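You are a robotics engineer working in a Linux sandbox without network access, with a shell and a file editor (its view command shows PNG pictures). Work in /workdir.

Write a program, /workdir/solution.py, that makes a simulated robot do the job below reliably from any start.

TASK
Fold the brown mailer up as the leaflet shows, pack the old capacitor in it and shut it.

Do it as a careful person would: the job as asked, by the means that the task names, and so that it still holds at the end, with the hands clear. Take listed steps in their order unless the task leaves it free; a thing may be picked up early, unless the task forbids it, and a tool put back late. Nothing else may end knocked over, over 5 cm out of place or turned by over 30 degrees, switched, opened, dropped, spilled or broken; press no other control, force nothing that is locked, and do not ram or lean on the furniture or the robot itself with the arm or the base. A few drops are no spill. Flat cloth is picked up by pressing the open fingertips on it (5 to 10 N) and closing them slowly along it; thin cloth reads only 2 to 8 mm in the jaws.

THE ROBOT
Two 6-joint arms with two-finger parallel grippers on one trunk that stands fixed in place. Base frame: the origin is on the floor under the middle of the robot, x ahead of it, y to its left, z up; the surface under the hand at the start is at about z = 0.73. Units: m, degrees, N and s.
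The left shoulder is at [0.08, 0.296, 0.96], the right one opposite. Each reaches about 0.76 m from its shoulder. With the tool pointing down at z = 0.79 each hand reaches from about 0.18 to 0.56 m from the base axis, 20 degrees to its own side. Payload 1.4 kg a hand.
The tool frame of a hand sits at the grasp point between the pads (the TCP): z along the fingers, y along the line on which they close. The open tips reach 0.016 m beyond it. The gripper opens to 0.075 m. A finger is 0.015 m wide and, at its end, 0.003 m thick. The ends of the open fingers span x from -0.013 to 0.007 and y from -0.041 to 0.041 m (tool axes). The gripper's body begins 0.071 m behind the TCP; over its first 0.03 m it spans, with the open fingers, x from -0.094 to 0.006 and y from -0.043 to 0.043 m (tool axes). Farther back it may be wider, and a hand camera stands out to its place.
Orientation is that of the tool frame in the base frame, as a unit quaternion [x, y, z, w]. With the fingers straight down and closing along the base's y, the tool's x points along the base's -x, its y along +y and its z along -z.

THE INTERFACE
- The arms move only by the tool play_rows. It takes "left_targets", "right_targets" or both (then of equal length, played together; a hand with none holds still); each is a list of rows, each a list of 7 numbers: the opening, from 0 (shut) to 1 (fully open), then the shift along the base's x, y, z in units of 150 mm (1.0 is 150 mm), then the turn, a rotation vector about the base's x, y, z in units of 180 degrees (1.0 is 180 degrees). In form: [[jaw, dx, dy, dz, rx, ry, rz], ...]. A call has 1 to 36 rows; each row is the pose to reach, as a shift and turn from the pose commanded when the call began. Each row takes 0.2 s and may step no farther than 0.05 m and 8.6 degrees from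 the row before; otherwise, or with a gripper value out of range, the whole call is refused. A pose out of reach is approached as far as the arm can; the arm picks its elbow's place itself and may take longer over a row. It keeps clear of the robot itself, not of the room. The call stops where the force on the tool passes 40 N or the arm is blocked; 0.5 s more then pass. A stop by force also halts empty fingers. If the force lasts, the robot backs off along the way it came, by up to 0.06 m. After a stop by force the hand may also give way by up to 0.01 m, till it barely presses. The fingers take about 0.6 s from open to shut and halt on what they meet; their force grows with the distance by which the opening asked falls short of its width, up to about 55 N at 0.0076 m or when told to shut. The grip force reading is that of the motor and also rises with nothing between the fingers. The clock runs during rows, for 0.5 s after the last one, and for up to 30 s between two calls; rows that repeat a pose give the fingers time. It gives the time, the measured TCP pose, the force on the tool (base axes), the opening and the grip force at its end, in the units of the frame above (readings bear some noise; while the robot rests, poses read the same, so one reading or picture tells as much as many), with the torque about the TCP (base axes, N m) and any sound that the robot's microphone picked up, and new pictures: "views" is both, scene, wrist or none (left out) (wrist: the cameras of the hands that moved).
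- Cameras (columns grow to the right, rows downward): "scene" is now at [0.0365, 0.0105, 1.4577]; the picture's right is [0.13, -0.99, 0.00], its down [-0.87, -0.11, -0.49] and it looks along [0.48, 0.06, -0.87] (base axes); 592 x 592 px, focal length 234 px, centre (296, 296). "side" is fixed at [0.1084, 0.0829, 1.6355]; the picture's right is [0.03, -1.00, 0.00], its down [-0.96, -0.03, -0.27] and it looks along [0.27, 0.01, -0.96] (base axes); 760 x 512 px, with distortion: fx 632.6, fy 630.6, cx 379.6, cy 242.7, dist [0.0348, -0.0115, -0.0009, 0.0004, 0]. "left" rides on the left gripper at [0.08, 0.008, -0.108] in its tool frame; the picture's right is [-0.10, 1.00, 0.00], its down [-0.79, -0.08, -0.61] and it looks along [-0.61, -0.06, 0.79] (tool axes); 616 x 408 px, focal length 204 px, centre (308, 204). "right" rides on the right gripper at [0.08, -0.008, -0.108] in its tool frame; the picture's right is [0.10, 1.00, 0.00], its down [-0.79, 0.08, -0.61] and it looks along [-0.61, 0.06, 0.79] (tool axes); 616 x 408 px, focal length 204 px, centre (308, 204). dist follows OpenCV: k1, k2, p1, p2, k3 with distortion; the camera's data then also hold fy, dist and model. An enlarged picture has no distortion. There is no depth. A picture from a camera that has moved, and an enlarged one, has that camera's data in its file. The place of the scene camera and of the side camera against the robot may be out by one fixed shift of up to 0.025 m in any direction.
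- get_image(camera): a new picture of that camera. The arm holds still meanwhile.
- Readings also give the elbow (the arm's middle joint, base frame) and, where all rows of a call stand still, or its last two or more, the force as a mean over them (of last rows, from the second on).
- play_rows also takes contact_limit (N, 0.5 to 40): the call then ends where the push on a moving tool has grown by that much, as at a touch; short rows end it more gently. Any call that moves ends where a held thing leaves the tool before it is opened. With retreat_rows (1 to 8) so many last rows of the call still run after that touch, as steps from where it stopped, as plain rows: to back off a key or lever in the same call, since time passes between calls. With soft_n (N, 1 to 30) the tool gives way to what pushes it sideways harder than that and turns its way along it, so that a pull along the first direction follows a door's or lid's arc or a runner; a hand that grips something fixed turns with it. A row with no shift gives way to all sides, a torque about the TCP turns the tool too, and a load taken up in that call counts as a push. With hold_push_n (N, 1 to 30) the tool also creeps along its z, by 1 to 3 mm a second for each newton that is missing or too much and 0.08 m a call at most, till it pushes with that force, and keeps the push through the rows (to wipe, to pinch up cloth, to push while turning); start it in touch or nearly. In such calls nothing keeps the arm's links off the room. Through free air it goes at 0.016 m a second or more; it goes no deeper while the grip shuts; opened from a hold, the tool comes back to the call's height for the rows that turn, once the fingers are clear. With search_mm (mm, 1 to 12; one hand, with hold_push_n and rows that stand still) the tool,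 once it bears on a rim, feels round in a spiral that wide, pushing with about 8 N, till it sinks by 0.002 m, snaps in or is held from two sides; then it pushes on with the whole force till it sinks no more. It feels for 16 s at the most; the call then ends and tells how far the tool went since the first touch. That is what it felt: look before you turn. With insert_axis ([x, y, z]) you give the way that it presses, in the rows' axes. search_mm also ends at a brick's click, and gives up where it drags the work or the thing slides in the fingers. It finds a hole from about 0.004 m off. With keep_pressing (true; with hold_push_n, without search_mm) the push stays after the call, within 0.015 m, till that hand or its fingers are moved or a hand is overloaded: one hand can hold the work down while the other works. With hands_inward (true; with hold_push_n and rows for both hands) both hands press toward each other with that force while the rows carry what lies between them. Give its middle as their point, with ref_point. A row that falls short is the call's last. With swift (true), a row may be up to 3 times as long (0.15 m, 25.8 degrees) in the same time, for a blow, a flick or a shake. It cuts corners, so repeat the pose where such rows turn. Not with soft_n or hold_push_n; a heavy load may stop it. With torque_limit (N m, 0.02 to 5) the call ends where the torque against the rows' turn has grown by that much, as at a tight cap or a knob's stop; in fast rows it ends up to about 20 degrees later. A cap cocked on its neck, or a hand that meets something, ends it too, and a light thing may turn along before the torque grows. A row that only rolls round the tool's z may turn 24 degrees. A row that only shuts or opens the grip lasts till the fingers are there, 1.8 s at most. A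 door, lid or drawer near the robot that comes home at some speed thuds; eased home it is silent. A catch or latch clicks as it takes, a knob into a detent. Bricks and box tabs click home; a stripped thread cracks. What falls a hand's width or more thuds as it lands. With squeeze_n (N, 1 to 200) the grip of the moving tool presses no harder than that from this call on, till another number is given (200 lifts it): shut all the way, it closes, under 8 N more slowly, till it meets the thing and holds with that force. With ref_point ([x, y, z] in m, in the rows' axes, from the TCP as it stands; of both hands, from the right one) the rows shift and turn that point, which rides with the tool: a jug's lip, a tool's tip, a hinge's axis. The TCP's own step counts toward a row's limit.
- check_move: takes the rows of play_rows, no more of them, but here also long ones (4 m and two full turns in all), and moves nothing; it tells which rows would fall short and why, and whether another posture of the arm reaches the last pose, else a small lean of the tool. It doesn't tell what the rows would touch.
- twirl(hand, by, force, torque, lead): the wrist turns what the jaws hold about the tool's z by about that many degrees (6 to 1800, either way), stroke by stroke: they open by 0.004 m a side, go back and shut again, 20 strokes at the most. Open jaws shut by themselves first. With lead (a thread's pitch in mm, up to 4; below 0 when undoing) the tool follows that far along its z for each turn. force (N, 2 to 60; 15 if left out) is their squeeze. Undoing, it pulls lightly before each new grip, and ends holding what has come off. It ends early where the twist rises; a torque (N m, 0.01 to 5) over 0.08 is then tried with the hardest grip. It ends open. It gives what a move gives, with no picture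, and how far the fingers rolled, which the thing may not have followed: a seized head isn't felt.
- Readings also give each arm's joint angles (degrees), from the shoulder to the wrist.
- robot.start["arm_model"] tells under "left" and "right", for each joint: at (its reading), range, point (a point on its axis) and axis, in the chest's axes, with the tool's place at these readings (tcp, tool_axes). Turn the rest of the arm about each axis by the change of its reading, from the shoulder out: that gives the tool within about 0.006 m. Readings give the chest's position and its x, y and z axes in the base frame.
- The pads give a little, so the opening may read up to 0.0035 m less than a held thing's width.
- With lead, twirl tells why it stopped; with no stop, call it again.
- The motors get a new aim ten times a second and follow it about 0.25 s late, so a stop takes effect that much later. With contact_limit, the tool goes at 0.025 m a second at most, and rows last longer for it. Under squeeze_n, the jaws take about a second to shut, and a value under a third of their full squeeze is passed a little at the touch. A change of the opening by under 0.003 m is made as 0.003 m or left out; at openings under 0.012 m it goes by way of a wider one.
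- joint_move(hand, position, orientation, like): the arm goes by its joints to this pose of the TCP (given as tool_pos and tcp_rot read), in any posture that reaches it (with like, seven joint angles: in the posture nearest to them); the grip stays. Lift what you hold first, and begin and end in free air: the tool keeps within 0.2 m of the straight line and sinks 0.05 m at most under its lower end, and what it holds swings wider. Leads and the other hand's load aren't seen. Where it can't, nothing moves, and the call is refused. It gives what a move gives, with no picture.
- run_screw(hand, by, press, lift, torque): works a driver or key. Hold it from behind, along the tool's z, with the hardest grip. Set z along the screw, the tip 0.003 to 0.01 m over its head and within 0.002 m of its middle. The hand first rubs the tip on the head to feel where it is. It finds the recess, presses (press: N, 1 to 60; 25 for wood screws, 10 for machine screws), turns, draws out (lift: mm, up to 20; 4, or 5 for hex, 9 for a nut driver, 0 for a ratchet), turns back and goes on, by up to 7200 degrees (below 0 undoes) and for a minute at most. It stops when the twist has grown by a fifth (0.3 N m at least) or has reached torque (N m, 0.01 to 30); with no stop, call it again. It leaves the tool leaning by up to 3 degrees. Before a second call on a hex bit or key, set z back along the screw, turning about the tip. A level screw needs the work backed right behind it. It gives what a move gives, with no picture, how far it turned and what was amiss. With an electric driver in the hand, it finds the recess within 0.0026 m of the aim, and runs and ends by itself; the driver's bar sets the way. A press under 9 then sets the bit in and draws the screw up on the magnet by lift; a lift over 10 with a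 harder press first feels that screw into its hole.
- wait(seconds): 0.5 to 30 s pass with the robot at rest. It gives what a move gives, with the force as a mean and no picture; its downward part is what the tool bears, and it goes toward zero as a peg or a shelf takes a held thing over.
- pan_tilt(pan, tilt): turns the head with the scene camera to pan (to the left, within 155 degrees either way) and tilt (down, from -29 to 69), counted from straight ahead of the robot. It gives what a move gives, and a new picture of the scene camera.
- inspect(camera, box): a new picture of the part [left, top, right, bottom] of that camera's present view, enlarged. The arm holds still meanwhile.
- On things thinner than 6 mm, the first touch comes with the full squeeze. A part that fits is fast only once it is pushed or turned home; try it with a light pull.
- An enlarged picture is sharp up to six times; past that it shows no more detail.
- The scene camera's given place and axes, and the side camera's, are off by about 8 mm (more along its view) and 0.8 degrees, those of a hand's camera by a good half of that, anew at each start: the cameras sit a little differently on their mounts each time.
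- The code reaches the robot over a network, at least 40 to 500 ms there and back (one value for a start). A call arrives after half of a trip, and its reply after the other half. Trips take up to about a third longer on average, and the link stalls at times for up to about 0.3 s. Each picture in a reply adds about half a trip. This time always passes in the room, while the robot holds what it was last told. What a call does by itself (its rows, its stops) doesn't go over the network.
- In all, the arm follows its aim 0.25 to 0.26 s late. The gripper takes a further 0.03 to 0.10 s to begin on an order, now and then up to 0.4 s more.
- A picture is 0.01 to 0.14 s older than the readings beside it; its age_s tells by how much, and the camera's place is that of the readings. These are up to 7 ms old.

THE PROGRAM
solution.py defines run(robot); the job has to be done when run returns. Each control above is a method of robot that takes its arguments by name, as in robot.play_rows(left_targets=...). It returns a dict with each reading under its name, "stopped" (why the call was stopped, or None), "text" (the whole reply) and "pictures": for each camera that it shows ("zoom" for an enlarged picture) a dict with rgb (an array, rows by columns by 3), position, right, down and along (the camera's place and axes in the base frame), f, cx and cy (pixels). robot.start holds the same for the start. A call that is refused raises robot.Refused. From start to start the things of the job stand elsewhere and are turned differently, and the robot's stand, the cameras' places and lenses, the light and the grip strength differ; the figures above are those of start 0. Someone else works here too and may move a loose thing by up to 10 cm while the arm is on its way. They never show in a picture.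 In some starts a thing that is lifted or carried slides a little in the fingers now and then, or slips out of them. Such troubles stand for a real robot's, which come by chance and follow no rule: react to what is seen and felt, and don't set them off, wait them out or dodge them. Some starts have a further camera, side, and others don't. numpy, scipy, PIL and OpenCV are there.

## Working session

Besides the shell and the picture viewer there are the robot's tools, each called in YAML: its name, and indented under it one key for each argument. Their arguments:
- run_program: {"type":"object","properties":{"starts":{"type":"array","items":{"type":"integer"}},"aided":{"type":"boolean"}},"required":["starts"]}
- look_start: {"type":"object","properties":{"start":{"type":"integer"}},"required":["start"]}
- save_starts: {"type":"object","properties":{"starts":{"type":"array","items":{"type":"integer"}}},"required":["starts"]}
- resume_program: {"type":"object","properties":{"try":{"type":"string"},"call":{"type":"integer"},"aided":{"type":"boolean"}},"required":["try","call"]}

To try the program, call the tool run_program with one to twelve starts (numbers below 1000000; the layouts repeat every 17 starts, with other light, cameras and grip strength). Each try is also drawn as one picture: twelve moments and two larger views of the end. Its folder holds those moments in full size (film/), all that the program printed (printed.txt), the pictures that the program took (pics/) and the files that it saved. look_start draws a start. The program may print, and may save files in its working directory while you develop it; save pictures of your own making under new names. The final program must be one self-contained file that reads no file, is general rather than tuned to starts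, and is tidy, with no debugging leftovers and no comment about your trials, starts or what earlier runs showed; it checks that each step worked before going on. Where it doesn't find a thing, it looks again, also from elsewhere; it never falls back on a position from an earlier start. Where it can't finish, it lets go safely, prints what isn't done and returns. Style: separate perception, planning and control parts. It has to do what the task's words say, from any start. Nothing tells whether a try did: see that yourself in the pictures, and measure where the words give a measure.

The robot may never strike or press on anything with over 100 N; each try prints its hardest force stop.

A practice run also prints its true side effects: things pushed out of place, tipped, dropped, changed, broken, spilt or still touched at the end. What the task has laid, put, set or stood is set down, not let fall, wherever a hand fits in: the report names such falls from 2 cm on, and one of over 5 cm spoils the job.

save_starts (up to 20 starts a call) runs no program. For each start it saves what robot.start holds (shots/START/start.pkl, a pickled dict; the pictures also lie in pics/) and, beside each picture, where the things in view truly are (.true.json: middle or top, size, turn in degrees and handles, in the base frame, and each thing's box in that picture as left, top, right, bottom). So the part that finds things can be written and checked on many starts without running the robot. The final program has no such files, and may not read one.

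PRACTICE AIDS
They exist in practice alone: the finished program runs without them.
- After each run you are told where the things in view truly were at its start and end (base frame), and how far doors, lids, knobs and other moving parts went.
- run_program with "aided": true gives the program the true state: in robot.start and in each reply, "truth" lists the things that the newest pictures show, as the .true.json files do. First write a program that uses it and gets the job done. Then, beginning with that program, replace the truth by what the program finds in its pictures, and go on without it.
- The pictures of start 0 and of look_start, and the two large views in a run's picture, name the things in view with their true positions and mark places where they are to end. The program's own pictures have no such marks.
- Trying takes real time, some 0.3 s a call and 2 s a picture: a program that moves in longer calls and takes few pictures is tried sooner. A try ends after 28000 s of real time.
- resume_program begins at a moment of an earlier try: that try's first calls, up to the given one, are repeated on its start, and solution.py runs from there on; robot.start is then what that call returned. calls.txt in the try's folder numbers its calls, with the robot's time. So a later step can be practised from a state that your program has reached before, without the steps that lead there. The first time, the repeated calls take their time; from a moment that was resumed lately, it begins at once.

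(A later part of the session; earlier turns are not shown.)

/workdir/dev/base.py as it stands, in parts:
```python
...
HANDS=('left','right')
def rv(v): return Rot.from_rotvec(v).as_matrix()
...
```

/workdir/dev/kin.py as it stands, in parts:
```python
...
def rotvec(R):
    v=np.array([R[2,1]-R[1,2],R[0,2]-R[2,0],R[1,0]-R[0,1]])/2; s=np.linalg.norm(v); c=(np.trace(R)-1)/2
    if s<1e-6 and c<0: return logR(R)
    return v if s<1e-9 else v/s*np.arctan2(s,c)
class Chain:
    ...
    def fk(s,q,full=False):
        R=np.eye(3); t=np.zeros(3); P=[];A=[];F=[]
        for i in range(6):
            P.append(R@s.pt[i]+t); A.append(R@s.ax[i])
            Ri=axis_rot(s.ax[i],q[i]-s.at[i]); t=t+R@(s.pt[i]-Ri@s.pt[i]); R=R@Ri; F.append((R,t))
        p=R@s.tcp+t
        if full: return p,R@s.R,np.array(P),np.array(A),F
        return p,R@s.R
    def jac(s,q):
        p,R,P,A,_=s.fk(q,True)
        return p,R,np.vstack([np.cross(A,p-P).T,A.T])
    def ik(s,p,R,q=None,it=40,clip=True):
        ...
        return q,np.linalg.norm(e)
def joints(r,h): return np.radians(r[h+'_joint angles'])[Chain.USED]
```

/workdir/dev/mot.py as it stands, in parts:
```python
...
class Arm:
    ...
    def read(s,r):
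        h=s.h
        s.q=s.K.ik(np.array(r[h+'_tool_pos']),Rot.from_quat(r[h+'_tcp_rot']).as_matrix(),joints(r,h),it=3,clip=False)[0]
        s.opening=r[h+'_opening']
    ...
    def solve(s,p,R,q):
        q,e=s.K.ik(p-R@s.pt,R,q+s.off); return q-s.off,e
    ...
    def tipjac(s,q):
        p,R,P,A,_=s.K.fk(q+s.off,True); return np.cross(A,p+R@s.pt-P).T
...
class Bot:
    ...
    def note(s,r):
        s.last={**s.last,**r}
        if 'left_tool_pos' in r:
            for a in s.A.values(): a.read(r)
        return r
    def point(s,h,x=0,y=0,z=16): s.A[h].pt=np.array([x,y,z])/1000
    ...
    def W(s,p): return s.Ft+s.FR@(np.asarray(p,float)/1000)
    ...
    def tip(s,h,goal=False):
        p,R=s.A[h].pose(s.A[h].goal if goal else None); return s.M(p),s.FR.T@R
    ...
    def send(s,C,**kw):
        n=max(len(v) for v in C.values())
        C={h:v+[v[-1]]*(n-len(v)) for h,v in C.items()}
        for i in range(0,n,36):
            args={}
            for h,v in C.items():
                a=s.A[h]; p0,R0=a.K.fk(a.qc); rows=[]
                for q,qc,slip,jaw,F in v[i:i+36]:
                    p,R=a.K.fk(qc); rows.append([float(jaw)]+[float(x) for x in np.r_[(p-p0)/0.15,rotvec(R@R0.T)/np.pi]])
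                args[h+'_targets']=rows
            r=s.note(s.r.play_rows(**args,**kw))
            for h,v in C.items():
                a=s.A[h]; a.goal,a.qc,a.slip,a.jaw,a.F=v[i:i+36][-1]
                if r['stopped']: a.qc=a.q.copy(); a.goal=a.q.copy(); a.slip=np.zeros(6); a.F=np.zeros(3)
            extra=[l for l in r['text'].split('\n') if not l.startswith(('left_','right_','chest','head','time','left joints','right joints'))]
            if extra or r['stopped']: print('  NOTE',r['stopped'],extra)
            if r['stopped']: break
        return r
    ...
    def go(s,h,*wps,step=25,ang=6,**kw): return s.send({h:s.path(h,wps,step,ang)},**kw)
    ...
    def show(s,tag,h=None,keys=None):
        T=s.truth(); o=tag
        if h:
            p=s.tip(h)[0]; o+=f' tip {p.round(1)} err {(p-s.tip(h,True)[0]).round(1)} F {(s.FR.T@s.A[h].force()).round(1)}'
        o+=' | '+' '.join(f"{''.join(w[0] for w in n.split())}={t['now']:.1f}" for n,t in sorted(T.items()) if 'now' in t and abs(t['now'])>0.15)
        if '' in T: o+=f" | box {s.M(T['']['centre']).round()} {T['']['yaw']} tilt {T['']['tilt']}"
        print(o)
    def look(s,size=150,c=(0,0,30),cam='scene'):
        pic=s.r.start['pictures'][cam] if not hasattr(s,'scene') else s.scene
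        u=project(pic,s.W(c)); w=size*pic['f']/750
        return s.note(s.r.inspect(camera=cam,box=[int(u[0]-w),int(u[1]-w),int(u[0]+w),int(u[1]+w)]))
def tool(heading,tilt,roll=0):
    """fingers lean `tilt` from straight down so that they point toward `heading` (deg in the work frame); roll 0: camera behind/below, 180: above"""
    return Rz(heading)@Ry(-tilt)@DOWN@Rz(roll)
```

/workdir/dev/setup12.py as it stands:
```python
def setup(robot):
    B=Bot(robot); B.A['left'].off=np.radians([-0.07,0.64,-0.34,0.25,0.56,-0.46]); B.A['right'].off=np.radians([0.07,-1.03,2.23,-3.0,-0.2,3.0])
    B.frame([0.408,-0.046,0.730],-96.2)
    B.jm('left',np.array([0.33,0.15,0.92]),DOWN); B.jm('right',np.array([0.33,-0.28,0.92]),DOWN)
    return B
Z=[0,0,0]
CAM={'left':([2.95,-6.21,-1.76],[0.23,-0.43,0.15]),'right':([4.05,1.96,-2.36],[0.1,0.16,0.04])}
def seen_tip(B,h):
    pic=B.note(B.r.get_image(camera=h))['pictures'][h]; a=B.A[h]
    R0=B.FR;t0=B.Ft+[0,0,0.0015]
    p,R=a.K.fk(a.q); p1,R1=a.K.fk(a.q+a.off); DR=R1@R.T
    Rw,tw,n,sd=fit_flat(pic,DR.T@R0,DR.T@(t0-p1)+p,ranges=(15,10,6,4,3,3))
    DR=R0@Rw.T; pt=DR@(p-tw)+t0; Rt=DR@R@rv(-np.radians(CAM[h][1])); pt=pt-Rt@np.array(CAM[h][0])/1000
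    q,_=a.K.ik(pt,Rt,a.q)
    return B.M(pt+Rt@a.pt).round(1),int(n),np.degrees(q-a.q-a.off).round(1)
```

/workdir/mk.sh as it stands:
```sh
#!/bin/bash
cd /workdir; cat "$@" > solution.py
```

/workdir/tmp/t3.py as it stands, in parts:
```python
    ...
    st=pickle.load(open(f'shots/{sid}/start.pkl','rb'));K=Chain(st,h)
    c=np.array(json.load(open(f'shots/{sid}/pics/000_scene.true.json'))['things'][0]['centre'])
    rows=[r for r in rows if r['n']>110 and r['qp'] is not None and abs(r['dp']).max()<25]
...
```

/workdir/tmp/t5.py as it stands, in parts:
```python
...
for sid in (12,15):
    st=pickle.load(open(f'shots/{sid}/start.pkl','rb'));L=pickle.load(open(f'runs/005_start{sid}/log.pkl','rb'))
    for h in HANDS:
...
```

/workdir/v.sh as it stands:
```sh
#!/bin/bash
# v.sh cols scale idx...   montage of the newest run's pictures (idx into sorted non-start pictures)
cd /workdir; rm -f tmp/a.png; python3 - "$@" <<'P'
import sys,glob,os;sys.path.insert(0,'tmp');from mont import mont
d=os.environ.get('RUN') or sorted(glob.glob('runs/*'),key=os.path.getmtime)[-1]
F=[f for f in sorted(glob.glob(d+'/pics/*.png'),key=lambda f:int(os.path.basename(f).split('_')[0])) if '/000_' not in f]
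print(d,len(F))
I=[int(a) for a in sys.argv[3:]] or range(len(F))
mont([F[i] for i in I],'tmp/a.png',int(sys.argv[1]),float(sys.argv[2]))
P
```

run_program:
  starts: [12]
  aided: true

```text
start 12: the program ran to its end; ended at 60 s after 52 calls; force stops 0; side effects: return box is still touched; picture: runs/010_start12/film.png
truly, at the start (base frame, m): brown mailer middle [0.408, -0.046, 0.731], turned -96.0 degrees; old capacitor middle [0.505, -0.298, 0.746], turned -76.0 degrees; brown mailer inside top [0.412, -0.046, 0.733], turned -96.0 degrees; brown mailer left front ear middle [0.343, 0.076, 0.731], turned to -0.0 degrees (shut 90.0, open 0.0); brown mailer left outer wall middle [0.421, 0.073, 0.731], turned to -0.0 degrees (shut 90.0, open 0.0); brown mailer front wall middle [0.329, -0.037, 0.731], turned to 0.0 degrees (shut 90.0, open 0.0); brown mailer left wall top middle [0.424, 0.101, 0.731], turned to 0.0 degrees (shut 90.0, open 0.0); brown mailer left inner wall middle [0.427, 0.129, 0.731], turned to 0.0 degrees (shut 90.0, open 0.0); brown mailer left back ear middle [0.498, 0.059, 0.731], turned to 0.0 degrees (shut 90.0, open 0.0); brown mailer right inner wall middle [0.389, -0.221, 0.731], turned to 0.0 degrees (shut 90.0, open 0.0); brown mailer right front ear middle [0.318, -0.15, 0.731], turned to -0.0 degrees (shut 90.0, open 0.0); brown mailer right wall top middle [0.392, -0.193, 0.731], turned to 0.0 degrees (shut 90.0, open 0.0); brown mailer back wall middle [0.487, -0.054, 0.731], turned to -0.0 degrees (shut 90.0, open 0.0); brown mailer right outer wall middle [0.395, -0.164, 0.731], turned to -0.0 degrees (shut 90.0, open 0.0); brown mailer right back ear middle [0.473, -0.167, 0.731], turned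 to 0.0 degrees (shut 90.0, open 0.0); brown mailer left lid wing middle [0.577, 0.037, 0.731], turned to 0.0 degrees (shut 90.0, open 0.0)
truly, at the end (base frame, m): brown mailer middle [0.408, -0.046, 0.731], turned -96.0 degrees; old capacitor middle [0.505, -0.298, 0.746], turned -76.0 degrees; brown mailer inside top [0.412, -0.046, 0.733], turned -96.0 degrees; brown mailer right inner wall middle [0.389, -0.221, 0.732], turned to 0.6 degrees (shut 90.0, open 0.0); brown mailer right wall top middle [0.392, -0.193, 0.732], turned to 0.5 degrees (shut 90.0, open 0.0); brown mailer front wall middle [0.329, -0.037, 0.731], turned to 0.0 degrees (shut 90.0, open 0.0); brown mailer back wall middle [0.487, -0.054, 0.731], turned to 0.0 degrees (shut 90.0, open 0.0); brown mailer left outer wall middle [0.421, 0.073, 0.731], turned to 0.0 degrees (shut 90.0, open 0.0); brown mailer right outer wall middle [0.395, -0.164, 0.731], turned to -0.0 degrees (shut 90.0, open 0.0); brown mailer left front ear middle [0.343, 0.076, 0.731], turned to 0.0 degrees (shut 90.0, open 0.0); brown mailer left back ear middle [0.498, 0.059, 0.731], turned to 0.0 degrees (shut 90.0, open 0.0); brown mailer left wall top middle [0.424, 0.101, 0.732], turned to -0.0 degrees (shut 90.0, open 0.0); brown mailer right front ear middle [0.318, -0.15, 0.732], turned to 0.0 degrees (shut 90.0, open 0.0); brown mailer right back ear middle [0.473, -0.167, 0.731], turned to 0.0 degrees (shut 90.0, open 0.0); brown mailer left inner wall middle [0.427, 0.13, 0.732], turned to -0.0 degrees (shut 90.0, open 0.0); brown mailer lid middle [0.565, -0.063, 0.731], turned to -0.0 degrees (shut 90.0, open 0.0)
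truly, parts that move: brown mailer left front ear turns from 90 (shut) to 0 (open) degrees: -0 at the start, -0 to -0 on the way, 0 at the end; brown mailer left outer wall turns from 90 (shut) to 0 (open) degrees: -0 at the start, -0 to -0 on the way, 0 at the end; brown mailer front wall turns from 90 (shut) to 0 (open) degrees: 0 at the start, 0 to 0 on the way, 0 at the end; brown mailer left wall top turns from 90 (shut) to 0 (open) degrees: 0 at the start, 0 to 0 on the way, -0 at the end; brown mailer left inner wall turns from 90 (shut) to 0 (open) degrees: 0 at the start, 0 to 0 on the way, -0 at the end; brown mailer left back ear turns from 90 (shut) to 0 (open) degrees: 0 at the start, 0 to 0 on the way, 0 at the end; brown mailer right inner wall turns from 90 (shut) to 0 (open) degrees: 0 at the start, 0 to 4.5 on the way, 0.6 at the end; brown mailer right front ear turns from 90 (shut) to 0 (open) degrees: -0 at the start, -0 to -0 on the way, 0 at the end
.   3.3] |  | box [0. 0. 1.] -96.0 tilt 0
lift (array([173.5,   5.8,  15.7]), 164, array([-0.5, -0.3,  0.7, -0.8,  0. ,  0. ])) tip [170.1   5.2  16.3] err [-26.9   5.2  -3.7] F [-0.8  0.   3.8] |  | box [0. 0. 1.] -96.0 tilt 0
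released |  | box [0. 0. 1.] -96.0 tilt 0
alpha 15
air (array([217.6,   0.2,  29.1]), 229, array([-0.5, -0.2,  0.2, -0.3, -0.3, -0.2])) tip [215.8  -1.   28.8] err [-0.2 -1.  -1.2] F [-0.   0.4  1.2] |  | box [0. 0. 1.] -96.0 tilt 0
down (array([212.1,   0.8,  -2.2]), 180, array([-0.7, -0.3,  0.5, -0.8, -0.2, -0.2])) tip [208.7  -1.1  -2. ] err [-0.3 -1.1 -2. ] F [-0.3 -0.5 -3.2] |  | box [0. 0. 1.] -96.0 tilt 0
push (array([200.3,   0.8,  -2.5]), 184, array([-0.7, -0.2,  0.5, -0.7,  0.1, -0.1])) tip [195.8  -0.7  -1.9] err [-1.2 -0.7 -1.9] F [-4.9  0.2 -1.5] |  | box [0. 0. 1.] -96.0 tilt 0
lift (array([200.1,   0.6,  -1.3]), 188, array([-0.8, -0.2,  0.6, -0.8,  0. , -0.2])) tip [195.6  -0.6  -0.3] err [-1.4 -0.6 -2.3] F [-4.6  0.3  3. ] | row=0.8 | box [0. 0. 1.] -96.0 tilt 0
lift (array([200.1,   0.7,  -1. ]), 186, array([-0.8, -0.2,  0.6, -0.8,  0. , -0.2])) tip [195.6  -0.5   0.2] err [-1.4 -0.5 -3.8] F [-4.5  0.2  3.9] | row=1.0 | box [0. 0. 1.] -96.0 tilt 0
lift (array([199.9,   0.7,   1.1]), 182, array([-0.7, -0.2,  0.8, -1.1,  0. , -0.1])) tip [195.6  -0.5   2.6] err [-1.4 -0.5 -3.4] F [-4.4  0.2  3.8] | riw=0.4 row=2.0 rwt=0.7 | box [0. 0. 1.] -96.0 tilt 0
lift (array([199.3,   0.9,   3.8]), 186, array([-0.7, -0.2,  0.8, -1.1,  0. , -0.1])) tip [195.4  -0.4   5.4] err [-1.6 -0.4 -2.6] F [-4.5  0.2  3.3] | riw=1.2 row=2.7 rwt=1.5 | box [0. 0. 1.] -96.0 tilt 0
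lift (array([199.6,   0.4,   5.3]), 186, array([-0.8, -0.3,  0.9, -1.2,  0. , -0.1])) tip [195.2  -0.5   7.1] err [-1.8 -0.5 -2.9] F [-4.5  0.2  3.6] | riw=1.6 row=3.1 rwt=1.9 | box [0. 0. 1.] -96.0 tilt 0
lift (array([199.7,   0.4,   7.7]), 181, array([-0.8, -0.3,  0.9, -1.1,  0. , -0.1])) tip [195.1  -0.4   9. ] err [-1.9 -0.4 -3. ] F [-4.4  0.2  3.6] | riw=2.1 row=3.7 rwt=2.4 | box [0. 0. 1.] -96.0 tilt 0
lift (array([199.2,   0.5,  10.5]), 183, array([-0.7, -0.2,  0.6, -0.8, -0. , -0.2])) tip [194.9  -0.6  11.5] err [-2.1 -0.6 -3.5] F [-4.4  0.3  3.8] | riw=2.7 row=4.4 rwt=3.1 | box [0. 0. 1.] -96.0 tilt 0
lift (array([198.1,   1.3,  17.3]), 184, array([-0.7, -0.1,  0.2, -0.3,  0. , -0.3])) tip [193.7  -0.3  17.7] err [-3.3 -0.3 -2.3] F [-4.1  0.1  3.6] | riw=4.5 row=6.2 rwt=5.0 | box [0. 0. 1.] -96.0 tilt 0
released | riw=0.6 rwt=0.5 | box [0. 0. 1.] -96.0 tilt 0
```

```bash
cd /workdir; head -13 runs/010_start12/printed.txt | sed 's/| box.*//'
```

```text
alpha 0
air (array([217.4,   2.3,  30.6]), 179, array([-0.7, -0.4,  0.7, -0.9, -0.2, -0.1])) tip [214.2   1.4  31. ] err [-1.8  1.4  1. ] F [ 0.   0.1 -0.9] |  
down (array([211.2,   0.7,  -1.3]), 176, array([-0.7, -0.3,  0.6, -0.9, -0.1, -0.1])) tip [208.   -0.7  -0.5] err [-1.  -0.7 -0.5] F [ 0.3 -0.3 -3.5] |  
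push (array([186.6,   0.6,  -0.1]), 169, array([-0.6, -0.3,  0.7, -0.9,  0.2,  0. ])) tip [182.6  -0.4   0.6] err [-14.4  -0.4   0.6] F [-2.6  0.3 -3.1] |  
lift (array([176.3,   3.5,   0.2]), 153, array([-0.5, -0.3,  0.8, -0.9,  0.2,  0. ])) tip [172.6   2.8   1. ] err [-24.4   2.8  -1. ] F [-1.3  0.5  1.5] |  
lift (array([174.8,   4.3,   1.7]), 152, array([-0.5, -0.4,  0.8, -0.9,  0.2,  0. ])) tip [171.1   3.5   2.2] err [-25.9   3.5  -1.8] F [-1.   0.4  2.4] |  
lift (array([174. ,   5.4,   3.9]), 147, array([-0.5, -0.4,  0.8, -0.8,  0.1,  0. ])) tip [170.5   4.8   4.2] err [-26.5   4.8  -1.8] F [-0.9  0.3  2.6] |  
lift (array([173.5,   6.9,   5.7]), 150, array([-0.5, -0.3,  0.6, -0.7,  0.1,  0. ])) tip [170.1   6.1   6.1] err [-26.9   6.1  -1.9] F [-0.8  0.   2.9] |  
lift (array([173.4,   7. ,   6. ]), 150, array([-0.5, -0.3,  0.7, -0.7,  0.1, -0. ])) tip [170.    6.2   6.4] err [-27.    6.2  -3.6] F [-0.8 -0.   3.7] |  
lift (array([173. ,   7.5,   8.5]), 150, array([-0.5, -0.3,  0.6, -0.7,  0.1,  0. ])) tip [169.7   6.7   8.8] err [-27.3   6.7  -3.2] F [-0.7 -0.1  3.6] |  
lift (array([172.8,   7. ,  11.6]), 158, array([-0.5, -0.3,  0.5, -0.6,  0.1,  0. ])) tip [169.8   6.   11.9] err [-27.2   6.   -3.1] F [-0.8  0.   3.3] |  
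lift (array([173.5,   5.8,  15.7]), 164, array([-0.5, -0.3,  0.7, -0.8,  0. ,  0. ])) tip [170.1   5.2  16.3] err [-26.9   5.2  -3.7] F [-0.8  0.   3.8] |  
released |  
```

```bash
cd /workdir
cat > dev/e5.py <<'E'
def run(robot):
    B=setup(robot); B.A['right'].off[0]-=np.radians(0.4)
    B.go('left',([-60,25,40],tool(20,35,0),0))
    B.go('left',([-60,25,4],),(None,None,None,[0,0,-12]),step=8)
    h='right'; B.point(h,0,0)
    Rr=tool(90,15,-90); X=60
    q,e=B.A[h].solve(B.W([X,-120,30]),B.FR@Rr,B.A[h].q); print(np.degrees(q).round(),e,Rr[:,0])
    B.go(h,([X,-125,40],Rr,0,Z))
    B.go(h,([X,-118,0],),(None,None,None,[0,0,-1.5]),step=8); B.show('down',h)
    B.go(h,([X,-108,0],),(None,None,None,[0,4.5,-1.5]),step=3); B.show('push',h)
    def arc(t,r=54): t=np.radians(t); return [X,-54-r*np.cos(t),r*np.sin(t)]
    for t,f in ((10,4.5),(20,4),(30,3),(40,1.5)):
        B.go(h,(arc(t),None,None,[0,f,-1*(t<15)]),step=2); B.show('lift',h)
    B.look(200)
    B.go(h,([X,-110,25],None,None,Z),step=5); B.show('back',h)
    Rr=tool(90,40,-90)
    B.go(h,([X,-125,20],Rr),([X,-125,3],),([X,-90,3],),step=8); B.show('under',h)
    for y,z in ((-70,20),(-54,28),(-42,28),(-30,25),(-20,20)):
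        B.go(h,([X,y,z],),step=4); B.show('fold',h)
        if y==-54: B.look(200)
        B.go(h,([X,-95,12],),step=6); B.show('   back')
    B.note(robot.wait(seconds=10));B.show('10s')
    B.note(robot.wait(seconds=30));B.show('40s'); B.look(200)
E
./mk.sh dev/base.py dev/kin.py dev/flat.py dev/mot.py dev/setup12.py dev/e5.py
cat > tmp/dry.py <<'E'
# dry run of solution.py against a perfect fake robot (reach check only)
import sys,pickle,json,numpy as np
exec(open('solution.py').read())
sid=int(sys.argv[1]) if len(sys.argv)>1 else 12
st=pickle.load(open(f'shots/{sid}/start.pkl','rb')); st['truth']=json.load(open(f'shots/{sid}/pics/000_scene.true.json'))['things']
class Fake:
    start=st
    class Refused(Exception): pass
    def __init__(s):
        s.K={h:Chain(st,h) for h in HANDS}; s.q={h:joints(st,h) for h in HANDS}; s.n=0
    def rep(s):
        r=dict(st); r['text']=''; s.n+=1
        for h in HANDS:
            p,R=s.K[h].fk(s.q[h]); r[h+'_tool_pos']=p; r[h+'_tcp_rot']=Rot.from_matrix(R).as_quat(); r[h+'_joint angles']=np.insert(np.degrees(s.q[h]),2,0)
        return r
    def joint_move(s,hand,position,orientation,**k):
        s.q[hand]=s.K[hand].ik(np.array(position),Rot.from_quat(orientation).as_matrix(),s.q[hand])[0]; return s.rep()
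    def play_rows(s,**k):
        for h in HANDS:
            p0,R0=s.K[h].fk(s.q[h]); prev=np.zeros(7)
            for row in k.get(h+'_targets',[]):
                row=np.array(row)
                assert np.linalg.norm(row[1:4]-prev[1:4])*.15<.05,('step',h,s.n)
                assert np.degrees(np.linalg.norm(rotvec(rv(row[4:]*np.pi)@rv(prev[4:]*np.pi).T)))<8.6,('turn',h,s.n); prev=row
                s.q[h],e=s.K[h].ik(p0+row[1:4]*.15,rv(row[4:]*np.pi)@R0,s.q[h])
                if e>1e-3: print('LIMIT',h,s.n,np.degrees(s.q[h]).round())
        return s.rep()
    def __getattr__(s,n): return lambda **k:s.rep()
Bot.show=lambda *a,**k:None
run(Fake()); print('dry ok')
E
python3 tmp/dry.py
```

```text
  NOTE None ['']
  NOTE None ['']
[ 55.  27. 124.  24. 103. -33.] 1.4014080704765781e-08 [ 1. -0. -0.]
  NOTE None ['']
  NOTE None ['']
  NOTE None ['']
  NOTE None ['']
  NOTE None ['']
  NOTE None ['']
  NOTE None ['']
  NOTE None ['']
  NOTE None ['']
  NOTE None ['']
  NOTE None ['']
  NOTE None ['']
  NOTE None ['']
  NOTE None ['']
  NOTE None ['']
  NOTE None ['']
  NOTE None ['']
  NOTE None ['']
  NOTE None ['']
dry ok
```

```bash
cd /workdir; sed -i "s/if not l.startswith((/if l and not l.startswith((/" dev/mot.py; ./mk.sh dev/base.py dev/kin.py dev/flat.py dev/mot.py dev/setup12.py dev/e5.py
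```

```text
(no output)
```

run_program:
  starts: [12]
  aided: true

```text
start 12: the program ran to its end; ended at 103 s after 28 calls; force stops 0; side effects: return box is still touched; picture: runs/011_start12/film.png
truly, at the start (base frame, m): brown mailer middle [0.408, -0.046, 0.731], turned -96.0 degrees; old capacitor middle [0.505, -0.298, 0.746], turned -76.0 degrees; brown mailer inside top [0.412, -0.046, 0.733], turned -96.0 degrees; brown mailer left front ear middle [0.343, 0.076, 0.731], turned to -0.0 degrees (shut 90.0, open 0.0); brown mailer left outer wall middle [0.421, 0.073, 0.731], turned to -0.0 degrees (shut 90.0, open 0.0); brown mailer front wall middle [0.329, -0.037, 0.731], turned to 0.0 degrees (shut 90.0, open 0.0); brown mailer left wall top middle [0.424, 0.101, 0.731], turned to 0.0 degrees (shut 90.0, open 0.0); brown mailer left inner wall middle [0.427, 0.129, 0.731], turned to 0.0 degrees (shut 90.0, open 0.0); brown mailer left back ear middle [0.498, 0.059, 0.731], turned to 0.0 degrees (shut 90.0, open 0.0); brown mailer right inner wall middle [0.389, -0.221, 0.731], turned to 0.0 degrees (shut 90.0, open 0.0); brown mailer right front ear middle [0.318, -0.15, 0.731], turned to -0.0 degrees (shut 90.0, open 0.0); brown mailer right wall top middle [0.392, -0.193, 0.731], turned to 0.0 degrees (shut 90.0, open 0.0); brown mailer back wall middle [0.487, -0.054, 0.731], turned to -0.0 degrees (shut 90.0, open 0.0); brown mailer right outer wall middle [0.395, -0.164, 0.731], turned to -0.0 degrees (shut 90.0, open 0.0); brown mailer right back ear middle [0.473, -0.167, 0.731], turned to 0.0 degrees (shut 90.0, open 0.0); brown mailer left lid wing middle [0.577, 0.037, 0.731], turned to 0.0 degrees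 (shut 90.0, open 0.0)
truly, at the end (base frame, m): brown mailer middle [0.408, -0.046, 0.731], turned -96.0 degrees; old capacitor middle [0.505, -0.298, 0.746], turned -76.0 degrees; brown mailer inside top [0.412, -0.046, 0.733], turned -96.0 degrees; brown mailer left outer wall middle [0.421, 0.073, 0.731], turned to 0.0 degrees (shut 90.0, open 0.0); brown mailer left back ear middle [0.498, 0.058, 0.731], turned to 0.0 degrees (shut 90.0, open 0.0); brown mailer left wall top middle [0.424, 0.101, 0.732], turned to -0.0 degrees (shut 90.0, open 0.0); brown mailer right front ear middle [0.318, -0.15, 0.732], turned to -0.0 degrees (shut 90.0, open 0.0); brown mailer back wall middle [0.487, -0.054, 0.731], turned to 0.0 degrees (shut 90.0, open 0.0); brown mailer front wall middle [0.329, -0.037, 0.732], turned to 0.0 degrees (shut 90.0, open 0.0); brown mailer left front ear middle [0.343, 0.076, 0.731], turned to 0.0 degrees (shut 90.0, open 0.0); brown mailer left inner wall middle [0.427, 0.129, 0.732], turned to -0.0 degrees (shut 90.0, open 0.0); brown mailer left lid wing middle [0.577, 0.037, 0.731], turned to 0.0 degrees (shut 90.0, open 0.0); brown mailer lid middle [0.565, -0.063, 0.731], turned to -0.0 degrees (shut 90.0, open 0.0); brown mailer right outer wall middle [0.395, -0.164, 0.732], turned to -0.0 degrees (shut 90.0, open 0.0); brown mailer right wall top middle [0.392, -0.193, 0.732], turned to -0.0 degrees (shut 90.0, open 0.0); brown mailer right inner wall middle [0.389, -0.221, 0.732], turned to 0.0 degrees (shut 90.0, open 0.0)
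truly, parts that move: brown mailer left front ear turns from 90 (shut) to 0 (open) degrees: -0 at the start, -0 to -0 on the way, 0 at the end; brown mailer left outer wall turns from 90 (shut) to 0 (open) degrees: -0 at the start, -0 to -0 on the way, 0 at the end; brown mailer front wall turns from 90 (shut) to 0 (open) degrees: 0 at the start, 0 to 0 on the way, 0 at the end; brown mailer left wall top turns from 90 (shut) to 0 (open) degrees: 0 at the start, 0 to 0 on the way, -0 at the end; brown mailer left inner wall turns from 90 (shut) to 0 (open) degrees: 0 at the start, 0 to 0 on the way, -0 at the end; brown mailer left back ear turns from 90 (shut) to 0 (open) degrees: 0 at the start, 0 to 0 on the way, 0 at the end; brown mailer right inner wall turns from 90 (shut) to 0 (open) degrees: 0 at the start, 0 to 0 on the way, 0 at the end; brown mailer right front ear turns from 90 (shut) to 0 (open) degrees: -0 at the start, -0 to -0 on the way, -0 at the end
[ 55.  27. 124.  24. 103. -33.] 1.496151460464712e-08 [ 1. -0. -0.]
down tip [  62.5 -119.5   -0.7] err [ 2.5 -1.5 -0.7] F [ 0.4  1.2 -4.6] |  | box [0. 0. 1.] -96.0 tilt 0
push tip [ 53.3 -90.1   5. ] err [-6.7 17.9  5. ] F [ 0.2  1.2 -1.7] |  | box [0. 0. 1.] -96.0 tilt 0
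lift tip [ 51.1 -86.4  14.1] err [-8.9 20.8  4.7] F [-0.1 -0.3  2.2] |  | box [0. 0. 1.] -96.0 tilt 0
lift tip [ 51.8 -85.9  24.2] err [-8.2 18.8  5.7] F [ 0.1 -0.3  1.8] |  | box [0. 0. 1.] -96.0 tilt 0
lift tip [ 53.8 -85.3  31.8] err [-6.3 15.5  4.8] F [ 0.2 -0.8  1. ] |  | box [0. 0. 1.] -96.0 tilt 0
lift tip [ 56.5 -86.8  37. ] err [-3.5  8.6  2.3] F [ 0.  -0.9  1.6] |  | box [0. 0. 1.] -96.0 tilt 0
back tip [  60.7 -108.8   25.2] err [0.7 1.2 0.2] F [ 0.   0.2 -1.7] |  | box [0. 0. 1.] -96.0 tilt 0
  NOTE None ["right hand out of reach, approached as far as the arm can: row 5 (row 5: the arm would meet the robot's body; short by 0.003 m and 3.0 degrees)"]
under tip [  60.5 -123.4   20.1] err [  0.5 -33.4  17.1] F [  0.2  33.5 -33.9] |  | box [0. 0. 1.] -96.0 tilt 0
fold tip [  65.7 -107.4   35.6] err [  5.7 -37.4  15.6] F [  1.1  32.8 -32.5] |  | box [0. 0. 1.] -96.0 tilt 0
  NOTE None ["right hand out of reach, approached as far as the arm can: row 5 (row 5: the arm would meet the robot's body; short by 0.004 m and 0.0 degrees)"]
   back |  | box [0. 0. 1.] -96.0 tilt 0
fold tip [ 64.5 -85.5  47.8] err [  4.5 -31.5  19.8] F [  0.3  28.8 -27.4] |  | box [0. 0. 1.] -96.0 tilt 0
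   back |  | box [0. 0. 1.] -96.0 tilt 0
fold tip [ 66.9 -74.3  46.2] err [  6.9 -32.3  18.2] F [  0.5  27.5 -25.8] |  | box [0. 0. 1.] -96.0 tilt 0
   back |  | box [0. 0. 1.] -96.0 tilt 0
fold tip [ 67.3 -63.5  41.1] err [  7.3 -33.5  16.1] F [  1.   28.  -26.6] |  | box [0. 0. 1.] -96.0 tilt 0
   back |  | box [0. 0. 1.] -96.0 tilt 0
fold tip [ 65.5 -52.2  38.1] err [  5.5 -32.2  18.1] F [  1.1  27.1 -25.6] |  | box [0. 0. 1.] -96.0 tilt 0
   back |  | box [0. 0. 1.] -96.0 tilt 0
10s |  | box [0. 0. 1.] -96.0 tilt 0
40s |  | box [0. 0. 1.] -96.0 tilt 0
```

```bash
cd /workdir; cat > dev/e6.py <<'E'
def run(robot):
    B=setup(robot); out=[]
    h='right'; a=B.A[h]
    for R in (tool(120,30,0),tool(150,40,60)):
        B.go(h,([60,0,30],R,0,Z)); B.go(h,([60,0,3],),step=8)
        for F in ([0,0,-6],[0,0,-14],[4,0,-14],[-4,0,-14],[0,4,-14],[0,-4,-14],[0,0,-20],[0,0,-10]):
            B.go(h,(None,None,None,F)); r=B.note(robot.wait(seconds=1))
            tau=a.K.jac(a.q)[2].T@np.r_[r[h+'_mean force'],r[h+'_ft_torque']]
            out.append((a.q.copy(),a.qc.copy(),tau,a.tipjac(a.q),r[h+'_mean force']))
            print(F,(-B.FR.T@r[h+'_mean force']).round(1),np.degrees(a.qc-a.q).round(1),(-tau).round(2),B.tip(h)[0].round(1))
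        B.go(h,(None,None,None,Z),([60,0,30],))
    pickle.dump(out,open('kp.pkl','wb'))
    r=robot.check_move(right_targets=[[0,-1,0,0,0,0,0]]); print(r['text'], [k for k in r])
    B.go(h,([260,0,150],tool(90,10,0)))
    r=robot.pan_tilt(pan=0,tilt=69)
E
./mk.sh dev/base.py dev/kin.py dev/flat.py dev/mot.py dev/setup12.py dev/e6.py
```

```text
(no output)
```

run_program:
  starts: [12]

```text
start 12: the program ran to its end; ended at 79 s after 43 calls; force stops 0; side effects: none; picture: runs/012_start12/film.png
truly, at the start (base frame, m): brown mailer middle [0.408, -0.046, 0.731], turned -96.0 degrees; old capacitor middle [0.505, -0.298, 0.746], turned -76.0 degrees; brown mailer inside top [0.412, -0.046, 0.733], turned -96.0 degrees; brown mailer left front ear middle [0.343, 0.076, 0.731], turned to -0.0 degrees (shut 90.0, open 0.0); brown mailer left outer wall middle [0.421, 0.073, 0.731], turned to -0.0 degrees (shut 90.0, open 0.0); brown mailer front wall middle [0.329, -0.037, 0.731], turned to 0.0 degrees (shut 90.0, open 0.0); brown mailer left wall top middle [0.424, 0.101, 0.731], turned to 0.0 degrees (shut 90.0, open 0.0); brown mailer left inner wall middle [0.427, 0.129, 0.731], turned to 0.0 degrees (shut 90.0, open 0.0); brown mailer left back ear middle [0.498, 0.059, 0.731], turned to 0.0 degrees (shut 90.0, open 0.0); brown mailer right inner wall middle [0.389, -0.221, 0.731], turned to 0.0 degrees (shut 90.0, open 0.0); brown mailer right front ear middle [0.318, -0.15, 0.731], turned to -0.0 degrees (shut 90.0, open 0.0); brown mailer right wall top middle [0.392, -0.193, 0.731], turned to 0.0 degrees (shut 90.0, open 0.0); brown mailer back wall middle [0.487, -0.054, 0.731], turned to -0.0 degrees (shut 90.0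, open 0.0); brown mailer right outer wall middle [0.395, -0.164, 0.731], turned to -0.0 degrees (shut 90.0, open 0.0); brown mailer right back ear middle [0.473, -0.167, 0.731], turned to 0.0 degrees (shut 90.0, open 0.0); brown mailer left lid wing middle [0.577, 0.037, 0.731], turned to 0.0 degrees (shut 90.0, open 0.0)
truly, at the end (base frame, m): brown mailer middle [0.408, -0.045, 0.731], turned -96.0 degrees; old capacitor middle [0.505, -0.298, 0.746], turned -76.0 degrees; brown mailer inside top [0.412, -0.046, 0.733], turned -96.0 degrees; brown mailer right inner wall middle [0.389, -0.221, 0.732], turned to -0.0 degrees (shut 90.0, open 0.0); brown mailer right wall top middle [0.392, -0.192, 0.732], turned to -0.0 degrees (shut 90.0, open 0.0); brown mailer left front ear middle [0.343, 0.076, 0.732], turned to -0.0 degrees (shut 90.0, open 0.0); brown mailer right outer wall middle [0.395, -0.164, 0.732], turned to 0.0 degrees (shut 90.0, open 0.0); brown mailer left inner wall middle [0.427, 0.13, 0.731], turned to 0.0 degrees (shut 90.0, open 0.0); brown mailer left wall top middle [0.424, 0.102, 0.731], turned to 0.0 degrees (shut 90.0, open 0.0); brown mailer left outer wall middle [0.421, 0.073, 0.731], turned to -0.0 degrees (shut 90.0, open 0.0); brown mailer right front ear middle [0.318, -0.15, 0.732], turned to 0.0 degrees (shut 90.0, open 0.0); brown mailer right back ear middle [0.473, -0.167, 0.732], turned to 0.0 degrees (shut 90.0, open 0.0); brown mailer front wall middle [0.329, -0.037, 0.732], turned to 0.0 degrees (shut 90.0, open 0.0); brown mailer left back ear middle [0.498, 0.059, 0.732], turned to -0.0 degrees (shut 90.0, open 0.0); brown mailer right lid wing middle [0.555, -0.163, 0.732], turned to 0.0 degrees (shut 90.0, open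 0.0); brown mailer back wall middle [0.487, -0.054, 0.732], turned to 0.0 degrees (shut 90.0, open 0.0)
truly, parts that move: brown mailer left front ear turns from 90 (shut) to 0 (open) degrees: -0 at the start, -0 to -0 on the way, -0 at the end; brown mailer left outer wall turns from 90 (shut) to 0 (open) degrees: -0 at the start, -0 to -0 on the way, -0 at the end; brown mailer front wall turns from 90 (shut) to 0 (open) degrees: 0 at the start, 0 to 0 on the way, 0 at the end; brown mailer left wall top turns from 90 (shut) to 0 (open) degrees: 0 at the start, 0 to 0 on the way, 0 at the end; brown mailer left inner wall turns from 90 (shut) to 0 (open) degrees: 0 at the start, 0 to 0 on the way, 0 at the end; brown mailer left back ear turns from 90 (shut) to 0 (open) degrees: 0 at the start, 0 to 0 on the way, -0 at the end; brown mailer right inner wall turns from 90 (shut) to 0 (open) degrees: 0 at the start, 0 to 0 on the way, -0 at the end; brown mailer right front ear turns from 90 (shut) to 0 (open) degrees: -0 at the start, -0 to -0 on the way, 0 at the end
[0, 0, -6] [-1.2  1.5 -9.4] [ 0.2  2.5  1.1  2.6 -0.1 -0.5] [ 0.07  2.97  1.21  0.22 -0.07 -0.01] [61.7 -1.7  2.8]
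[0, 0, -14] [ -1.9   1.8 -17.3] [ 0.1  4.5  2.4  6.5 -0.6 -0.3] [ 0.21  5.8   2.77  0.76 -0.2   0.01] [63.2 -3.4  1.5]
[4, 0, -14] [  1.2   1.  -17.2] [-0.6  5.   3.1  9.5  2.4 -1.1] [-0.64  6.39  3.92  1.4   0.22 -0.07] [66.3 -2.5  1.4]
[-4, 0, -14] [ -4.5   1.3 -16.3] [ 0.8  4.1  1.7  3.4 -3.6  0.6] [ 1.16  5.2   2.03  0.41 -0.67  0.13] [60.5 -3.1  2.1]
[0, 4, -14] [ -0.7   3.2 -16.2] [-0.4  4.   1.3  2.5  1.5 -0.6] [-0.49  5.22  2.25  0.48  0.18 -0.09] [64.1 -0.2  2.5]
[0, -4, -14] [ -1.5  -2.  -17.8] [ 0.6  5.1  3.1 10.6 -2.9  0.5] [ 0.93  6.72  4.34  1.6  -0.53  0.07] [64.4 -7.   0.1]
[0, 0, -20] [ -1.6   2.1 -22.6] [ 0.   6.   3.5  9.  -0.9  0. ] [ 0.06  7.83  3.99  1.21 -0.25  0.  ] [64.6 -4.6  0.5]
[0, 0, -10] [ -1.5   1.6 -14.2] [-0.   3.4  1.9  4.6 -0.6 -0.2] [ 0.08  4.82  2.3   0.64 -0.14  0.04] [62.2 -1.7  2.2]
[0, 0, -6] [-0.7  0.3 -8.6] [-0.1  2.5  0.5  2.4  2.1 -0.7] [ 0.12  2.86  1.39  0.52  0.59 -0.19] [62.7 -3.2  2.5]
[0, 0, -14] [ -1.2   2.2 -16.9] [ 0.   4.3  2.   6.   5.9 -1.9] [-0.07  5.48  2.29  0.9   1.29 -0.34] [63.2 -5.1  0.8]
[4, 0, -14] [  1.6   2.1 -17.5] [-0.6  4.5  2.5  7.8  8.9 -2.7] [-0.94  5.95  2.9   1.2   1.71 -0.44] [65.3 -4.7  0.2]
[-4, 0, -14] [ -4.9   2.4 -16.2] [ 1.1  3.9  1.1  5.4  3.6 -1.3] [ 1.08  4.9   1.48  0.56  0.86 -0.25] [62.1 -5.2  1.5]
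[0, 4, -14] [ -1.8   5.6 -15.7] [-0.2  3.5  0.6  2.6  8.7 -2.2] [-0.66  4.31  0.58  0.12  1.61 -0.38] [64.2 -2.5  1.3]
[0, -4, -14] [ -1.1  -1.9 -16.6] [ 1.   4.6  2.7 10.8  4.5 -1.8] [ 0.82  6.18  3.84  1.67  0.92 -0.36] [63.8 -9.5 -0.5]
[0, 0, -20] [ -1.    1.4 -21.1] [ 0.4  5.5  2.7  9.6  9.3 -2.9] [ 0.04  7.15  3.46  1.43  1.67 -0.48] [64.  -7.5 -0.4]
[0, 0, -10] [ -2.4   0.6 -13.3] [ 0.4  2.9  1.3  4.8  5.2 -1.6] [ 0.63  4.36  1.94  0.75  0.81 -0.27] [62.1 -4.5  1.5]
right hand would fall short: row 1 (row 1: the arm would meet the robot's body; short by 0.054 m and 0.0 degrees; no clear posture reaches the last pose from here; it does with the tool turned by [-21.0, 21.0, 5.0] degrees about the base axes) ['stopped', 'text', 'right hand would fall short', 'pictures']
```

```bash
cd /workdir
cat > dev/e5.py <<'E'
def run(robot):
    B=setup(robot); B.A['right'].off[0]-=np.radians(0.4)
    B.go('left',([-60,25,40],tool(20,35,0),0))
    B.go('left',([-60,25,4],),(None,None,None,[0,0,-12]),step=8)
    h='right'; Rr=tool(90,15,-90); X=60
    sg=-np.sign(Rr[1,1]); B.point(h,0,sg*(15+1.5))
    B.go(h,([X,-125,40],Rr,0.4,Z))
    B.go(h,([X,-118,0],),(None,None,None,[0,0,-3]),step=8); B.show('down',h)
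    B.go(h,([X,-105,0],None,None,[0,3,-3]),(None,None,None,[0,5,-2.5]),step=3); B.show('push',h)
    def arc(t,r=53): t=np.radians(t); return [X,-54-r*np.cos(t),r*np.sin(t)]
    for t,f in ((10,4.5),(20,4),(30,3),(40,1.5)):
        B.go(h,(arc(t),None,None,[0,f,-1*(t<15)]),step=2); B.show('lift',h)
    B.look(200)
    B.go(h,([X,-115,30],None,None,Z),step=5); B.show('back',h)
    B.point(h); B.go(h,([X,-125,20],None,0),([X,-125,4],),([X,-95,4],),step=8); B.show('under',h)
    for y,z in ((-70,20),(-54,28),(-42,28),(-30,25),(-20,20)):
        B.go(h,([X,y,z],),step=4); B.show('fold',h)
        if y==-54: B.look(200)
        B.go(h,([X,-95,12],),step=6); B.show('   back')
    B.note(robot.wait(seconds=10));B.show('10s')
    B.note(robot.wait(seconds=30));B.show('40s'); B.look(200)
E
sed -i "s/={t\['now'\]:.1f}/={t['now']:.0f}/; s/abs(t\['now'\])>0.15/abs(t['now'])>0.9/" dev/mot.py
./mk.sh dev/base.py dev/kin.py dev/flat.py dev/mot.py dev/setup12.py dev/e5.py; python3 tmp/dry.py
```

```text
dry ok
```

run_program:
  starts: [12]
  aided: true

```text
start 12: the program ran to its end; ended at 105 s after 28 calls; force stops 0; side effects: return box is still touched; picture: runs/013_start12/film.png
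truly, at the start (base frame, m): brown mailer middle [0.408, -0.046, 0.731], turned -96.0 degrees; old capacitor middle [0.505, -0.298, 0.746], turned -76.0 degrees; brown mailer inside top [0.412, -0.046, 0.733], turned -96.0 degrees; brown mailer left front ear middle [0.343, 0.076, 0.731], turned to -0.0 degrees (shut 90.0, open 0.0); brown mailer left outer wall middle [0.421, 0.073, 0.731], turned to -0.0 degrees (shut 90.0, open 0.0); brown mailer front wall middle [0.329, -0.037, 0.731], turned to 0.0 degrees (shut 90.0, open 0.0); brown mailer left wall top middle [0.424, 0.101, 0.731], turned to 0.0 degrees (shut 90.0, open 0.0); brown mailer left inner wall middle [0.427, 0.129, 0.731], turned to 0.0 degrees (shut 90.0, open 0.0); brown mailer left back ear middle [0.498, 0.059, 0.731], turned to 0.0 degrees (shut 90.0, open 0.0); brown mailer right inner wall middle [0.389, -0.221, 0.731], turned to 0.0 degrees (shut 90.0, open 0.0); brown mailer right front ear middle [0.318, -0.15, 0.731], turned to -0.0 degrees (shut 90.0, open 0.0); brown mailer right wall top middle [0.392, -0.193, 0.731], turned to 0.0 degrees (shut 90.0, open 0.0); brown mailer back wall middle [0.487, -0.054, 0.731], turned to -0.0 degrees (shut 90.0, open 0.0); brown mailer right outer wall middle [0.395, -0.164, 0.731], turned to -0.0 degrees (shut 90.0, open 0.0); brown mailer right back ear middle [0.473, -0.167, 0.731], turned to 0.0 degrees (shut 90.0, open 0.0); brown mailer left lid wing middle [0.577, 0.037, 0.731], turned to 0.0 degrees (shut 90.0, open 0.0)
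truly, at the end (base frame, m): brown mailer middle [0.409, -0.046, 0.731], turned -96.0 degrees; old capacitor middle [0.505, -0.298, 0.746], turned -76.0 degrees; brown mailer inside top [0.412, -0.046, 0.733], turned -96.0 degrees; brown mailer left outer wall middle [0.421, 0.072, 0.732], turned to 0.0 degrees (shut 90.0, open 0.0); brown mailer right front ear middle [0.319, -0.15, 0.732], turned to -0.0 degrees (shut 90.0, open 0.0); brown mailer front wall middle [0.33, -0.038, 0.732], turned to 1.2 degrees (shut 90.0, open 0.0); brown mailer left back ear middle [0.498, 0.059, 0.731], turned to 0.0 degrees (shut 90.0, open 0.0); brown mailer left wall top middle [0.424, 0.101, 0.732], turned to -0.0 degrees (shut 90.0, open 0.0); brown mailer back wall middle [0.488, -0.054, 0.731], turned to 0.0 degrees (shut 90.0, open 0.0); brown mailer left front ear middle [0.343, 0.075, 0.732], turned to -0.0 degrees (shut 90.0, open 0.0); brown mailer left inner wall middle [0.427, 0.129, 0.732], turned to -0.0 degrees (shut 90.0, open 0.0); brown mailer right outer wall middle [0.396, -0.164, 0.732], turned to -0.0 degrees (shut 90.0, open 0.0); brown mailer right wall top middle [0.393, -0.193, 0.732], turned to -0.0 degrees (shut 90.0, open 0.0); brown mailer left lid wing middle [0.577, 0.037, 0.731], turned to 0.0 degrees (shut 90.0, open 0.0); brown mailer lid middle [0.565, -0.062, 0.731], turned to -0.0 degrees (shut 90.0, open 0.0); brown mailer right inner wall middle [0.39, -0.221, 0.732], turned to 0.0 degrees (shut 90.0, open 0.0)
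truly, parts that move: brown mailer left front ear turns from 90 (shut) to 0 (open) degrees: -0 at the start, -0 to -0 on the way, -0 at the end; brown mailer left outer wall turns from 90 (shut) to 0 (open) degrees: -0 at the start, -0 to -0 on the way, 0 at the end; brown mailer front wall turns from 90 (shut) to 0 (open) degrees: 0 at the start, 0 to 1.2 on the way, 1.2 at the end; brown mailer left wall top turns from 90 (shut) to 0 (open) degrees: 0 at the start, 0 to 0 on the way, -0 at the end; brown mailer left inner wall turns from 90 (shut) to 0 (open) degrees: 0 at the start, 0 to 0 on the way, -0 at the end; brown mailer left back ear turns from 90 (shut) to 0 (open) degrees: 0 at the start, 0 to 0 on the way, 0 at the end; brown mailer right inner wall turns from 90 (shut) to 0 (open) degrees: 0 at the start, 0 to 0 on the way, 0 at the end; brown mailer right front ear turns from 90 (shut) to 0 (open) degrees: -0 at the start, -0 to -0 on the way, -0 at the end
down tip [  62.6 -120.2   -1.1] err [ 2.6 -2.2 -1.1] F [ 0.4  1.  -6.7] |  | box [0. 0. 1.] -96.0 tilt 0
push tip [  58.2 -100.9   -0.2] err [-1.8  4.1 -0.2] F [ 0.4  4.1 -2.3] |  | box [0. 0. 1.] -96.0 tilt 0
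lift tip [ 51.3 -88.7  14. ] err [-8.7 17.5  4.8] F [-0.4  0.7  1.4] | fw=1 | box [0. 0. 1.] -96.0 tilt 0
lift tip [ 51.1 -83.4  23.2] err [-8.9 20.4  5.1] F [ 0.2 -0.3  2.4] | fw=1 | box [0. 0. 1.] -96.0 tilt 0
lift tip [ 52.9 -82.3  31.4] err [-7.1 17.6  4.9] F [ 0.  -0.7  1.6] | fw=1 | box [0. 0. 1.] -96.0 tilt 0
lift tip [ 57.5 -85.8  36.2] err [-2.5  8.8  2.2] F [-0.2 -0.7  2. ] | fw=1 | box [0. 0. 1.] -96.0 tilt 0
back tip [  59.6 -113.3   29.5] err [-0.4  1.7 -0.5] F [-0.4 -0.5  1.8] | fw=1 | box [0. 0. 1.] -96.0 tilt 0
under tip [ 60.6 -94.8   6.2] err [0.6 0.2 2.2] F [ 0.5  0.3 -2.3] | fw=1 | box [0. 0. 1.] -96.0 tilt 0
fold tip [ 60.1 -71.2  19.2] err [ 0.1 -1.2 -0.8] F [-0.2 -0.2  0.4] | fw=1 | box [0. 0. 1.] -96.0 tilt 0
   back | fw=1 | box [0. 0. 1.] -96.0 tilt 0
fold tip [ 59.7 -53.8  28.8] err [-0.3  0.2  0.8] F [ 0.4  0.3 -2. ] | fw=1 | box [0. 0. 1.] -96.0 tilt 0
   back | fw=1 | box [0. 0. 1.] -96.0 tilt 0
fold tip [ 60.  -41.9  28.7] err [-0.   0.1  0.7] F [ 0.4  0.4 -2.6] | fw=1 | box [0. 0. 1.] -96.0 tilt 0
   back | fw=1 | box [0. 0. 1.] -96.0 tilt 0
fold tip [ 60.2 -30.4  26. ] err [ 0.2 -0.4  1. ] F [ 0.4  0.4 -2.1] | fw=1 | box [0. 0. 1.] -96.0 tilt 0
   back | fw=1 | box [0. 0. 1.] -96.0 tilt 0
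fold tip [ 60.2 -20.2  20. ] err [ 0.2 -0.2  0. ] F [ 0.3  0.4 -2. ] | fw=1 | box [0. 0. 1.] -96.0 tilt 0
   back | fw=1 | box [0. 0. 1.] -96.0 tilt 0
10s | fw=1 | box [0. 0. 1.] -96.0 tilt 0
40s | fw=1 | box [-0.  1.  1.] -96.0 tilt 0
```

```bash
cd /workdir; cat > dev/e5.py <<'E'
def run(robot):
    B=setup(robot); B.A['right'].off[0]-=np.radians(0.4)
    B.go('left',([-60,25,40],tool(20,35,0),0))
    B.go('left',([-60,25,4],),(None,None,None,[0,0,-20]),step=8)
    h='right'; Rr=tool(90,15,-90); X=60
    sg=-np.sign(Rr[1,1]); B.point(h,0,sg*(15+1.5))
    B.go(h,([X,-125,40],Rr,0.4,Z))
    B.go(h,([X,-118,0],),(None,None,None,[0,0,-3]),step=8); B.show('down',h)
    B.go(h,([X,-105,0],None,None,[0,3,-3]),(None,None,None,[0,8,-3]),step=3); B.show('push',h)
    B.note(robot.inspect(camera='right',box=[240,130,400,240]))
    for z in (2,4,6,8,10,12,14,16,18,20,22,25,28):
        B.go(h,([X,-54-np.sqrt(51**2-max(0,z-6)**2),z],None,None,[0,8,-3]),step=1); B.show('lift',h)
        if z in(10,14): B.note(robot.inspect(camera='right',box=[240,130,400,240]))
E
sed -i "s/={t\['now'\]:.0f}/={t['now']:.1f}/; s/abs(t\['now'\])>0.9/abs(t['now'])>0.3/" dev/mot.py
./mk.sh dev/base.py dev/kin.py dev/flat.py dev/mot.py dev/setup12.py dev/e5.py; python3 tmp/dry.py
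```

```text
dry ok
```

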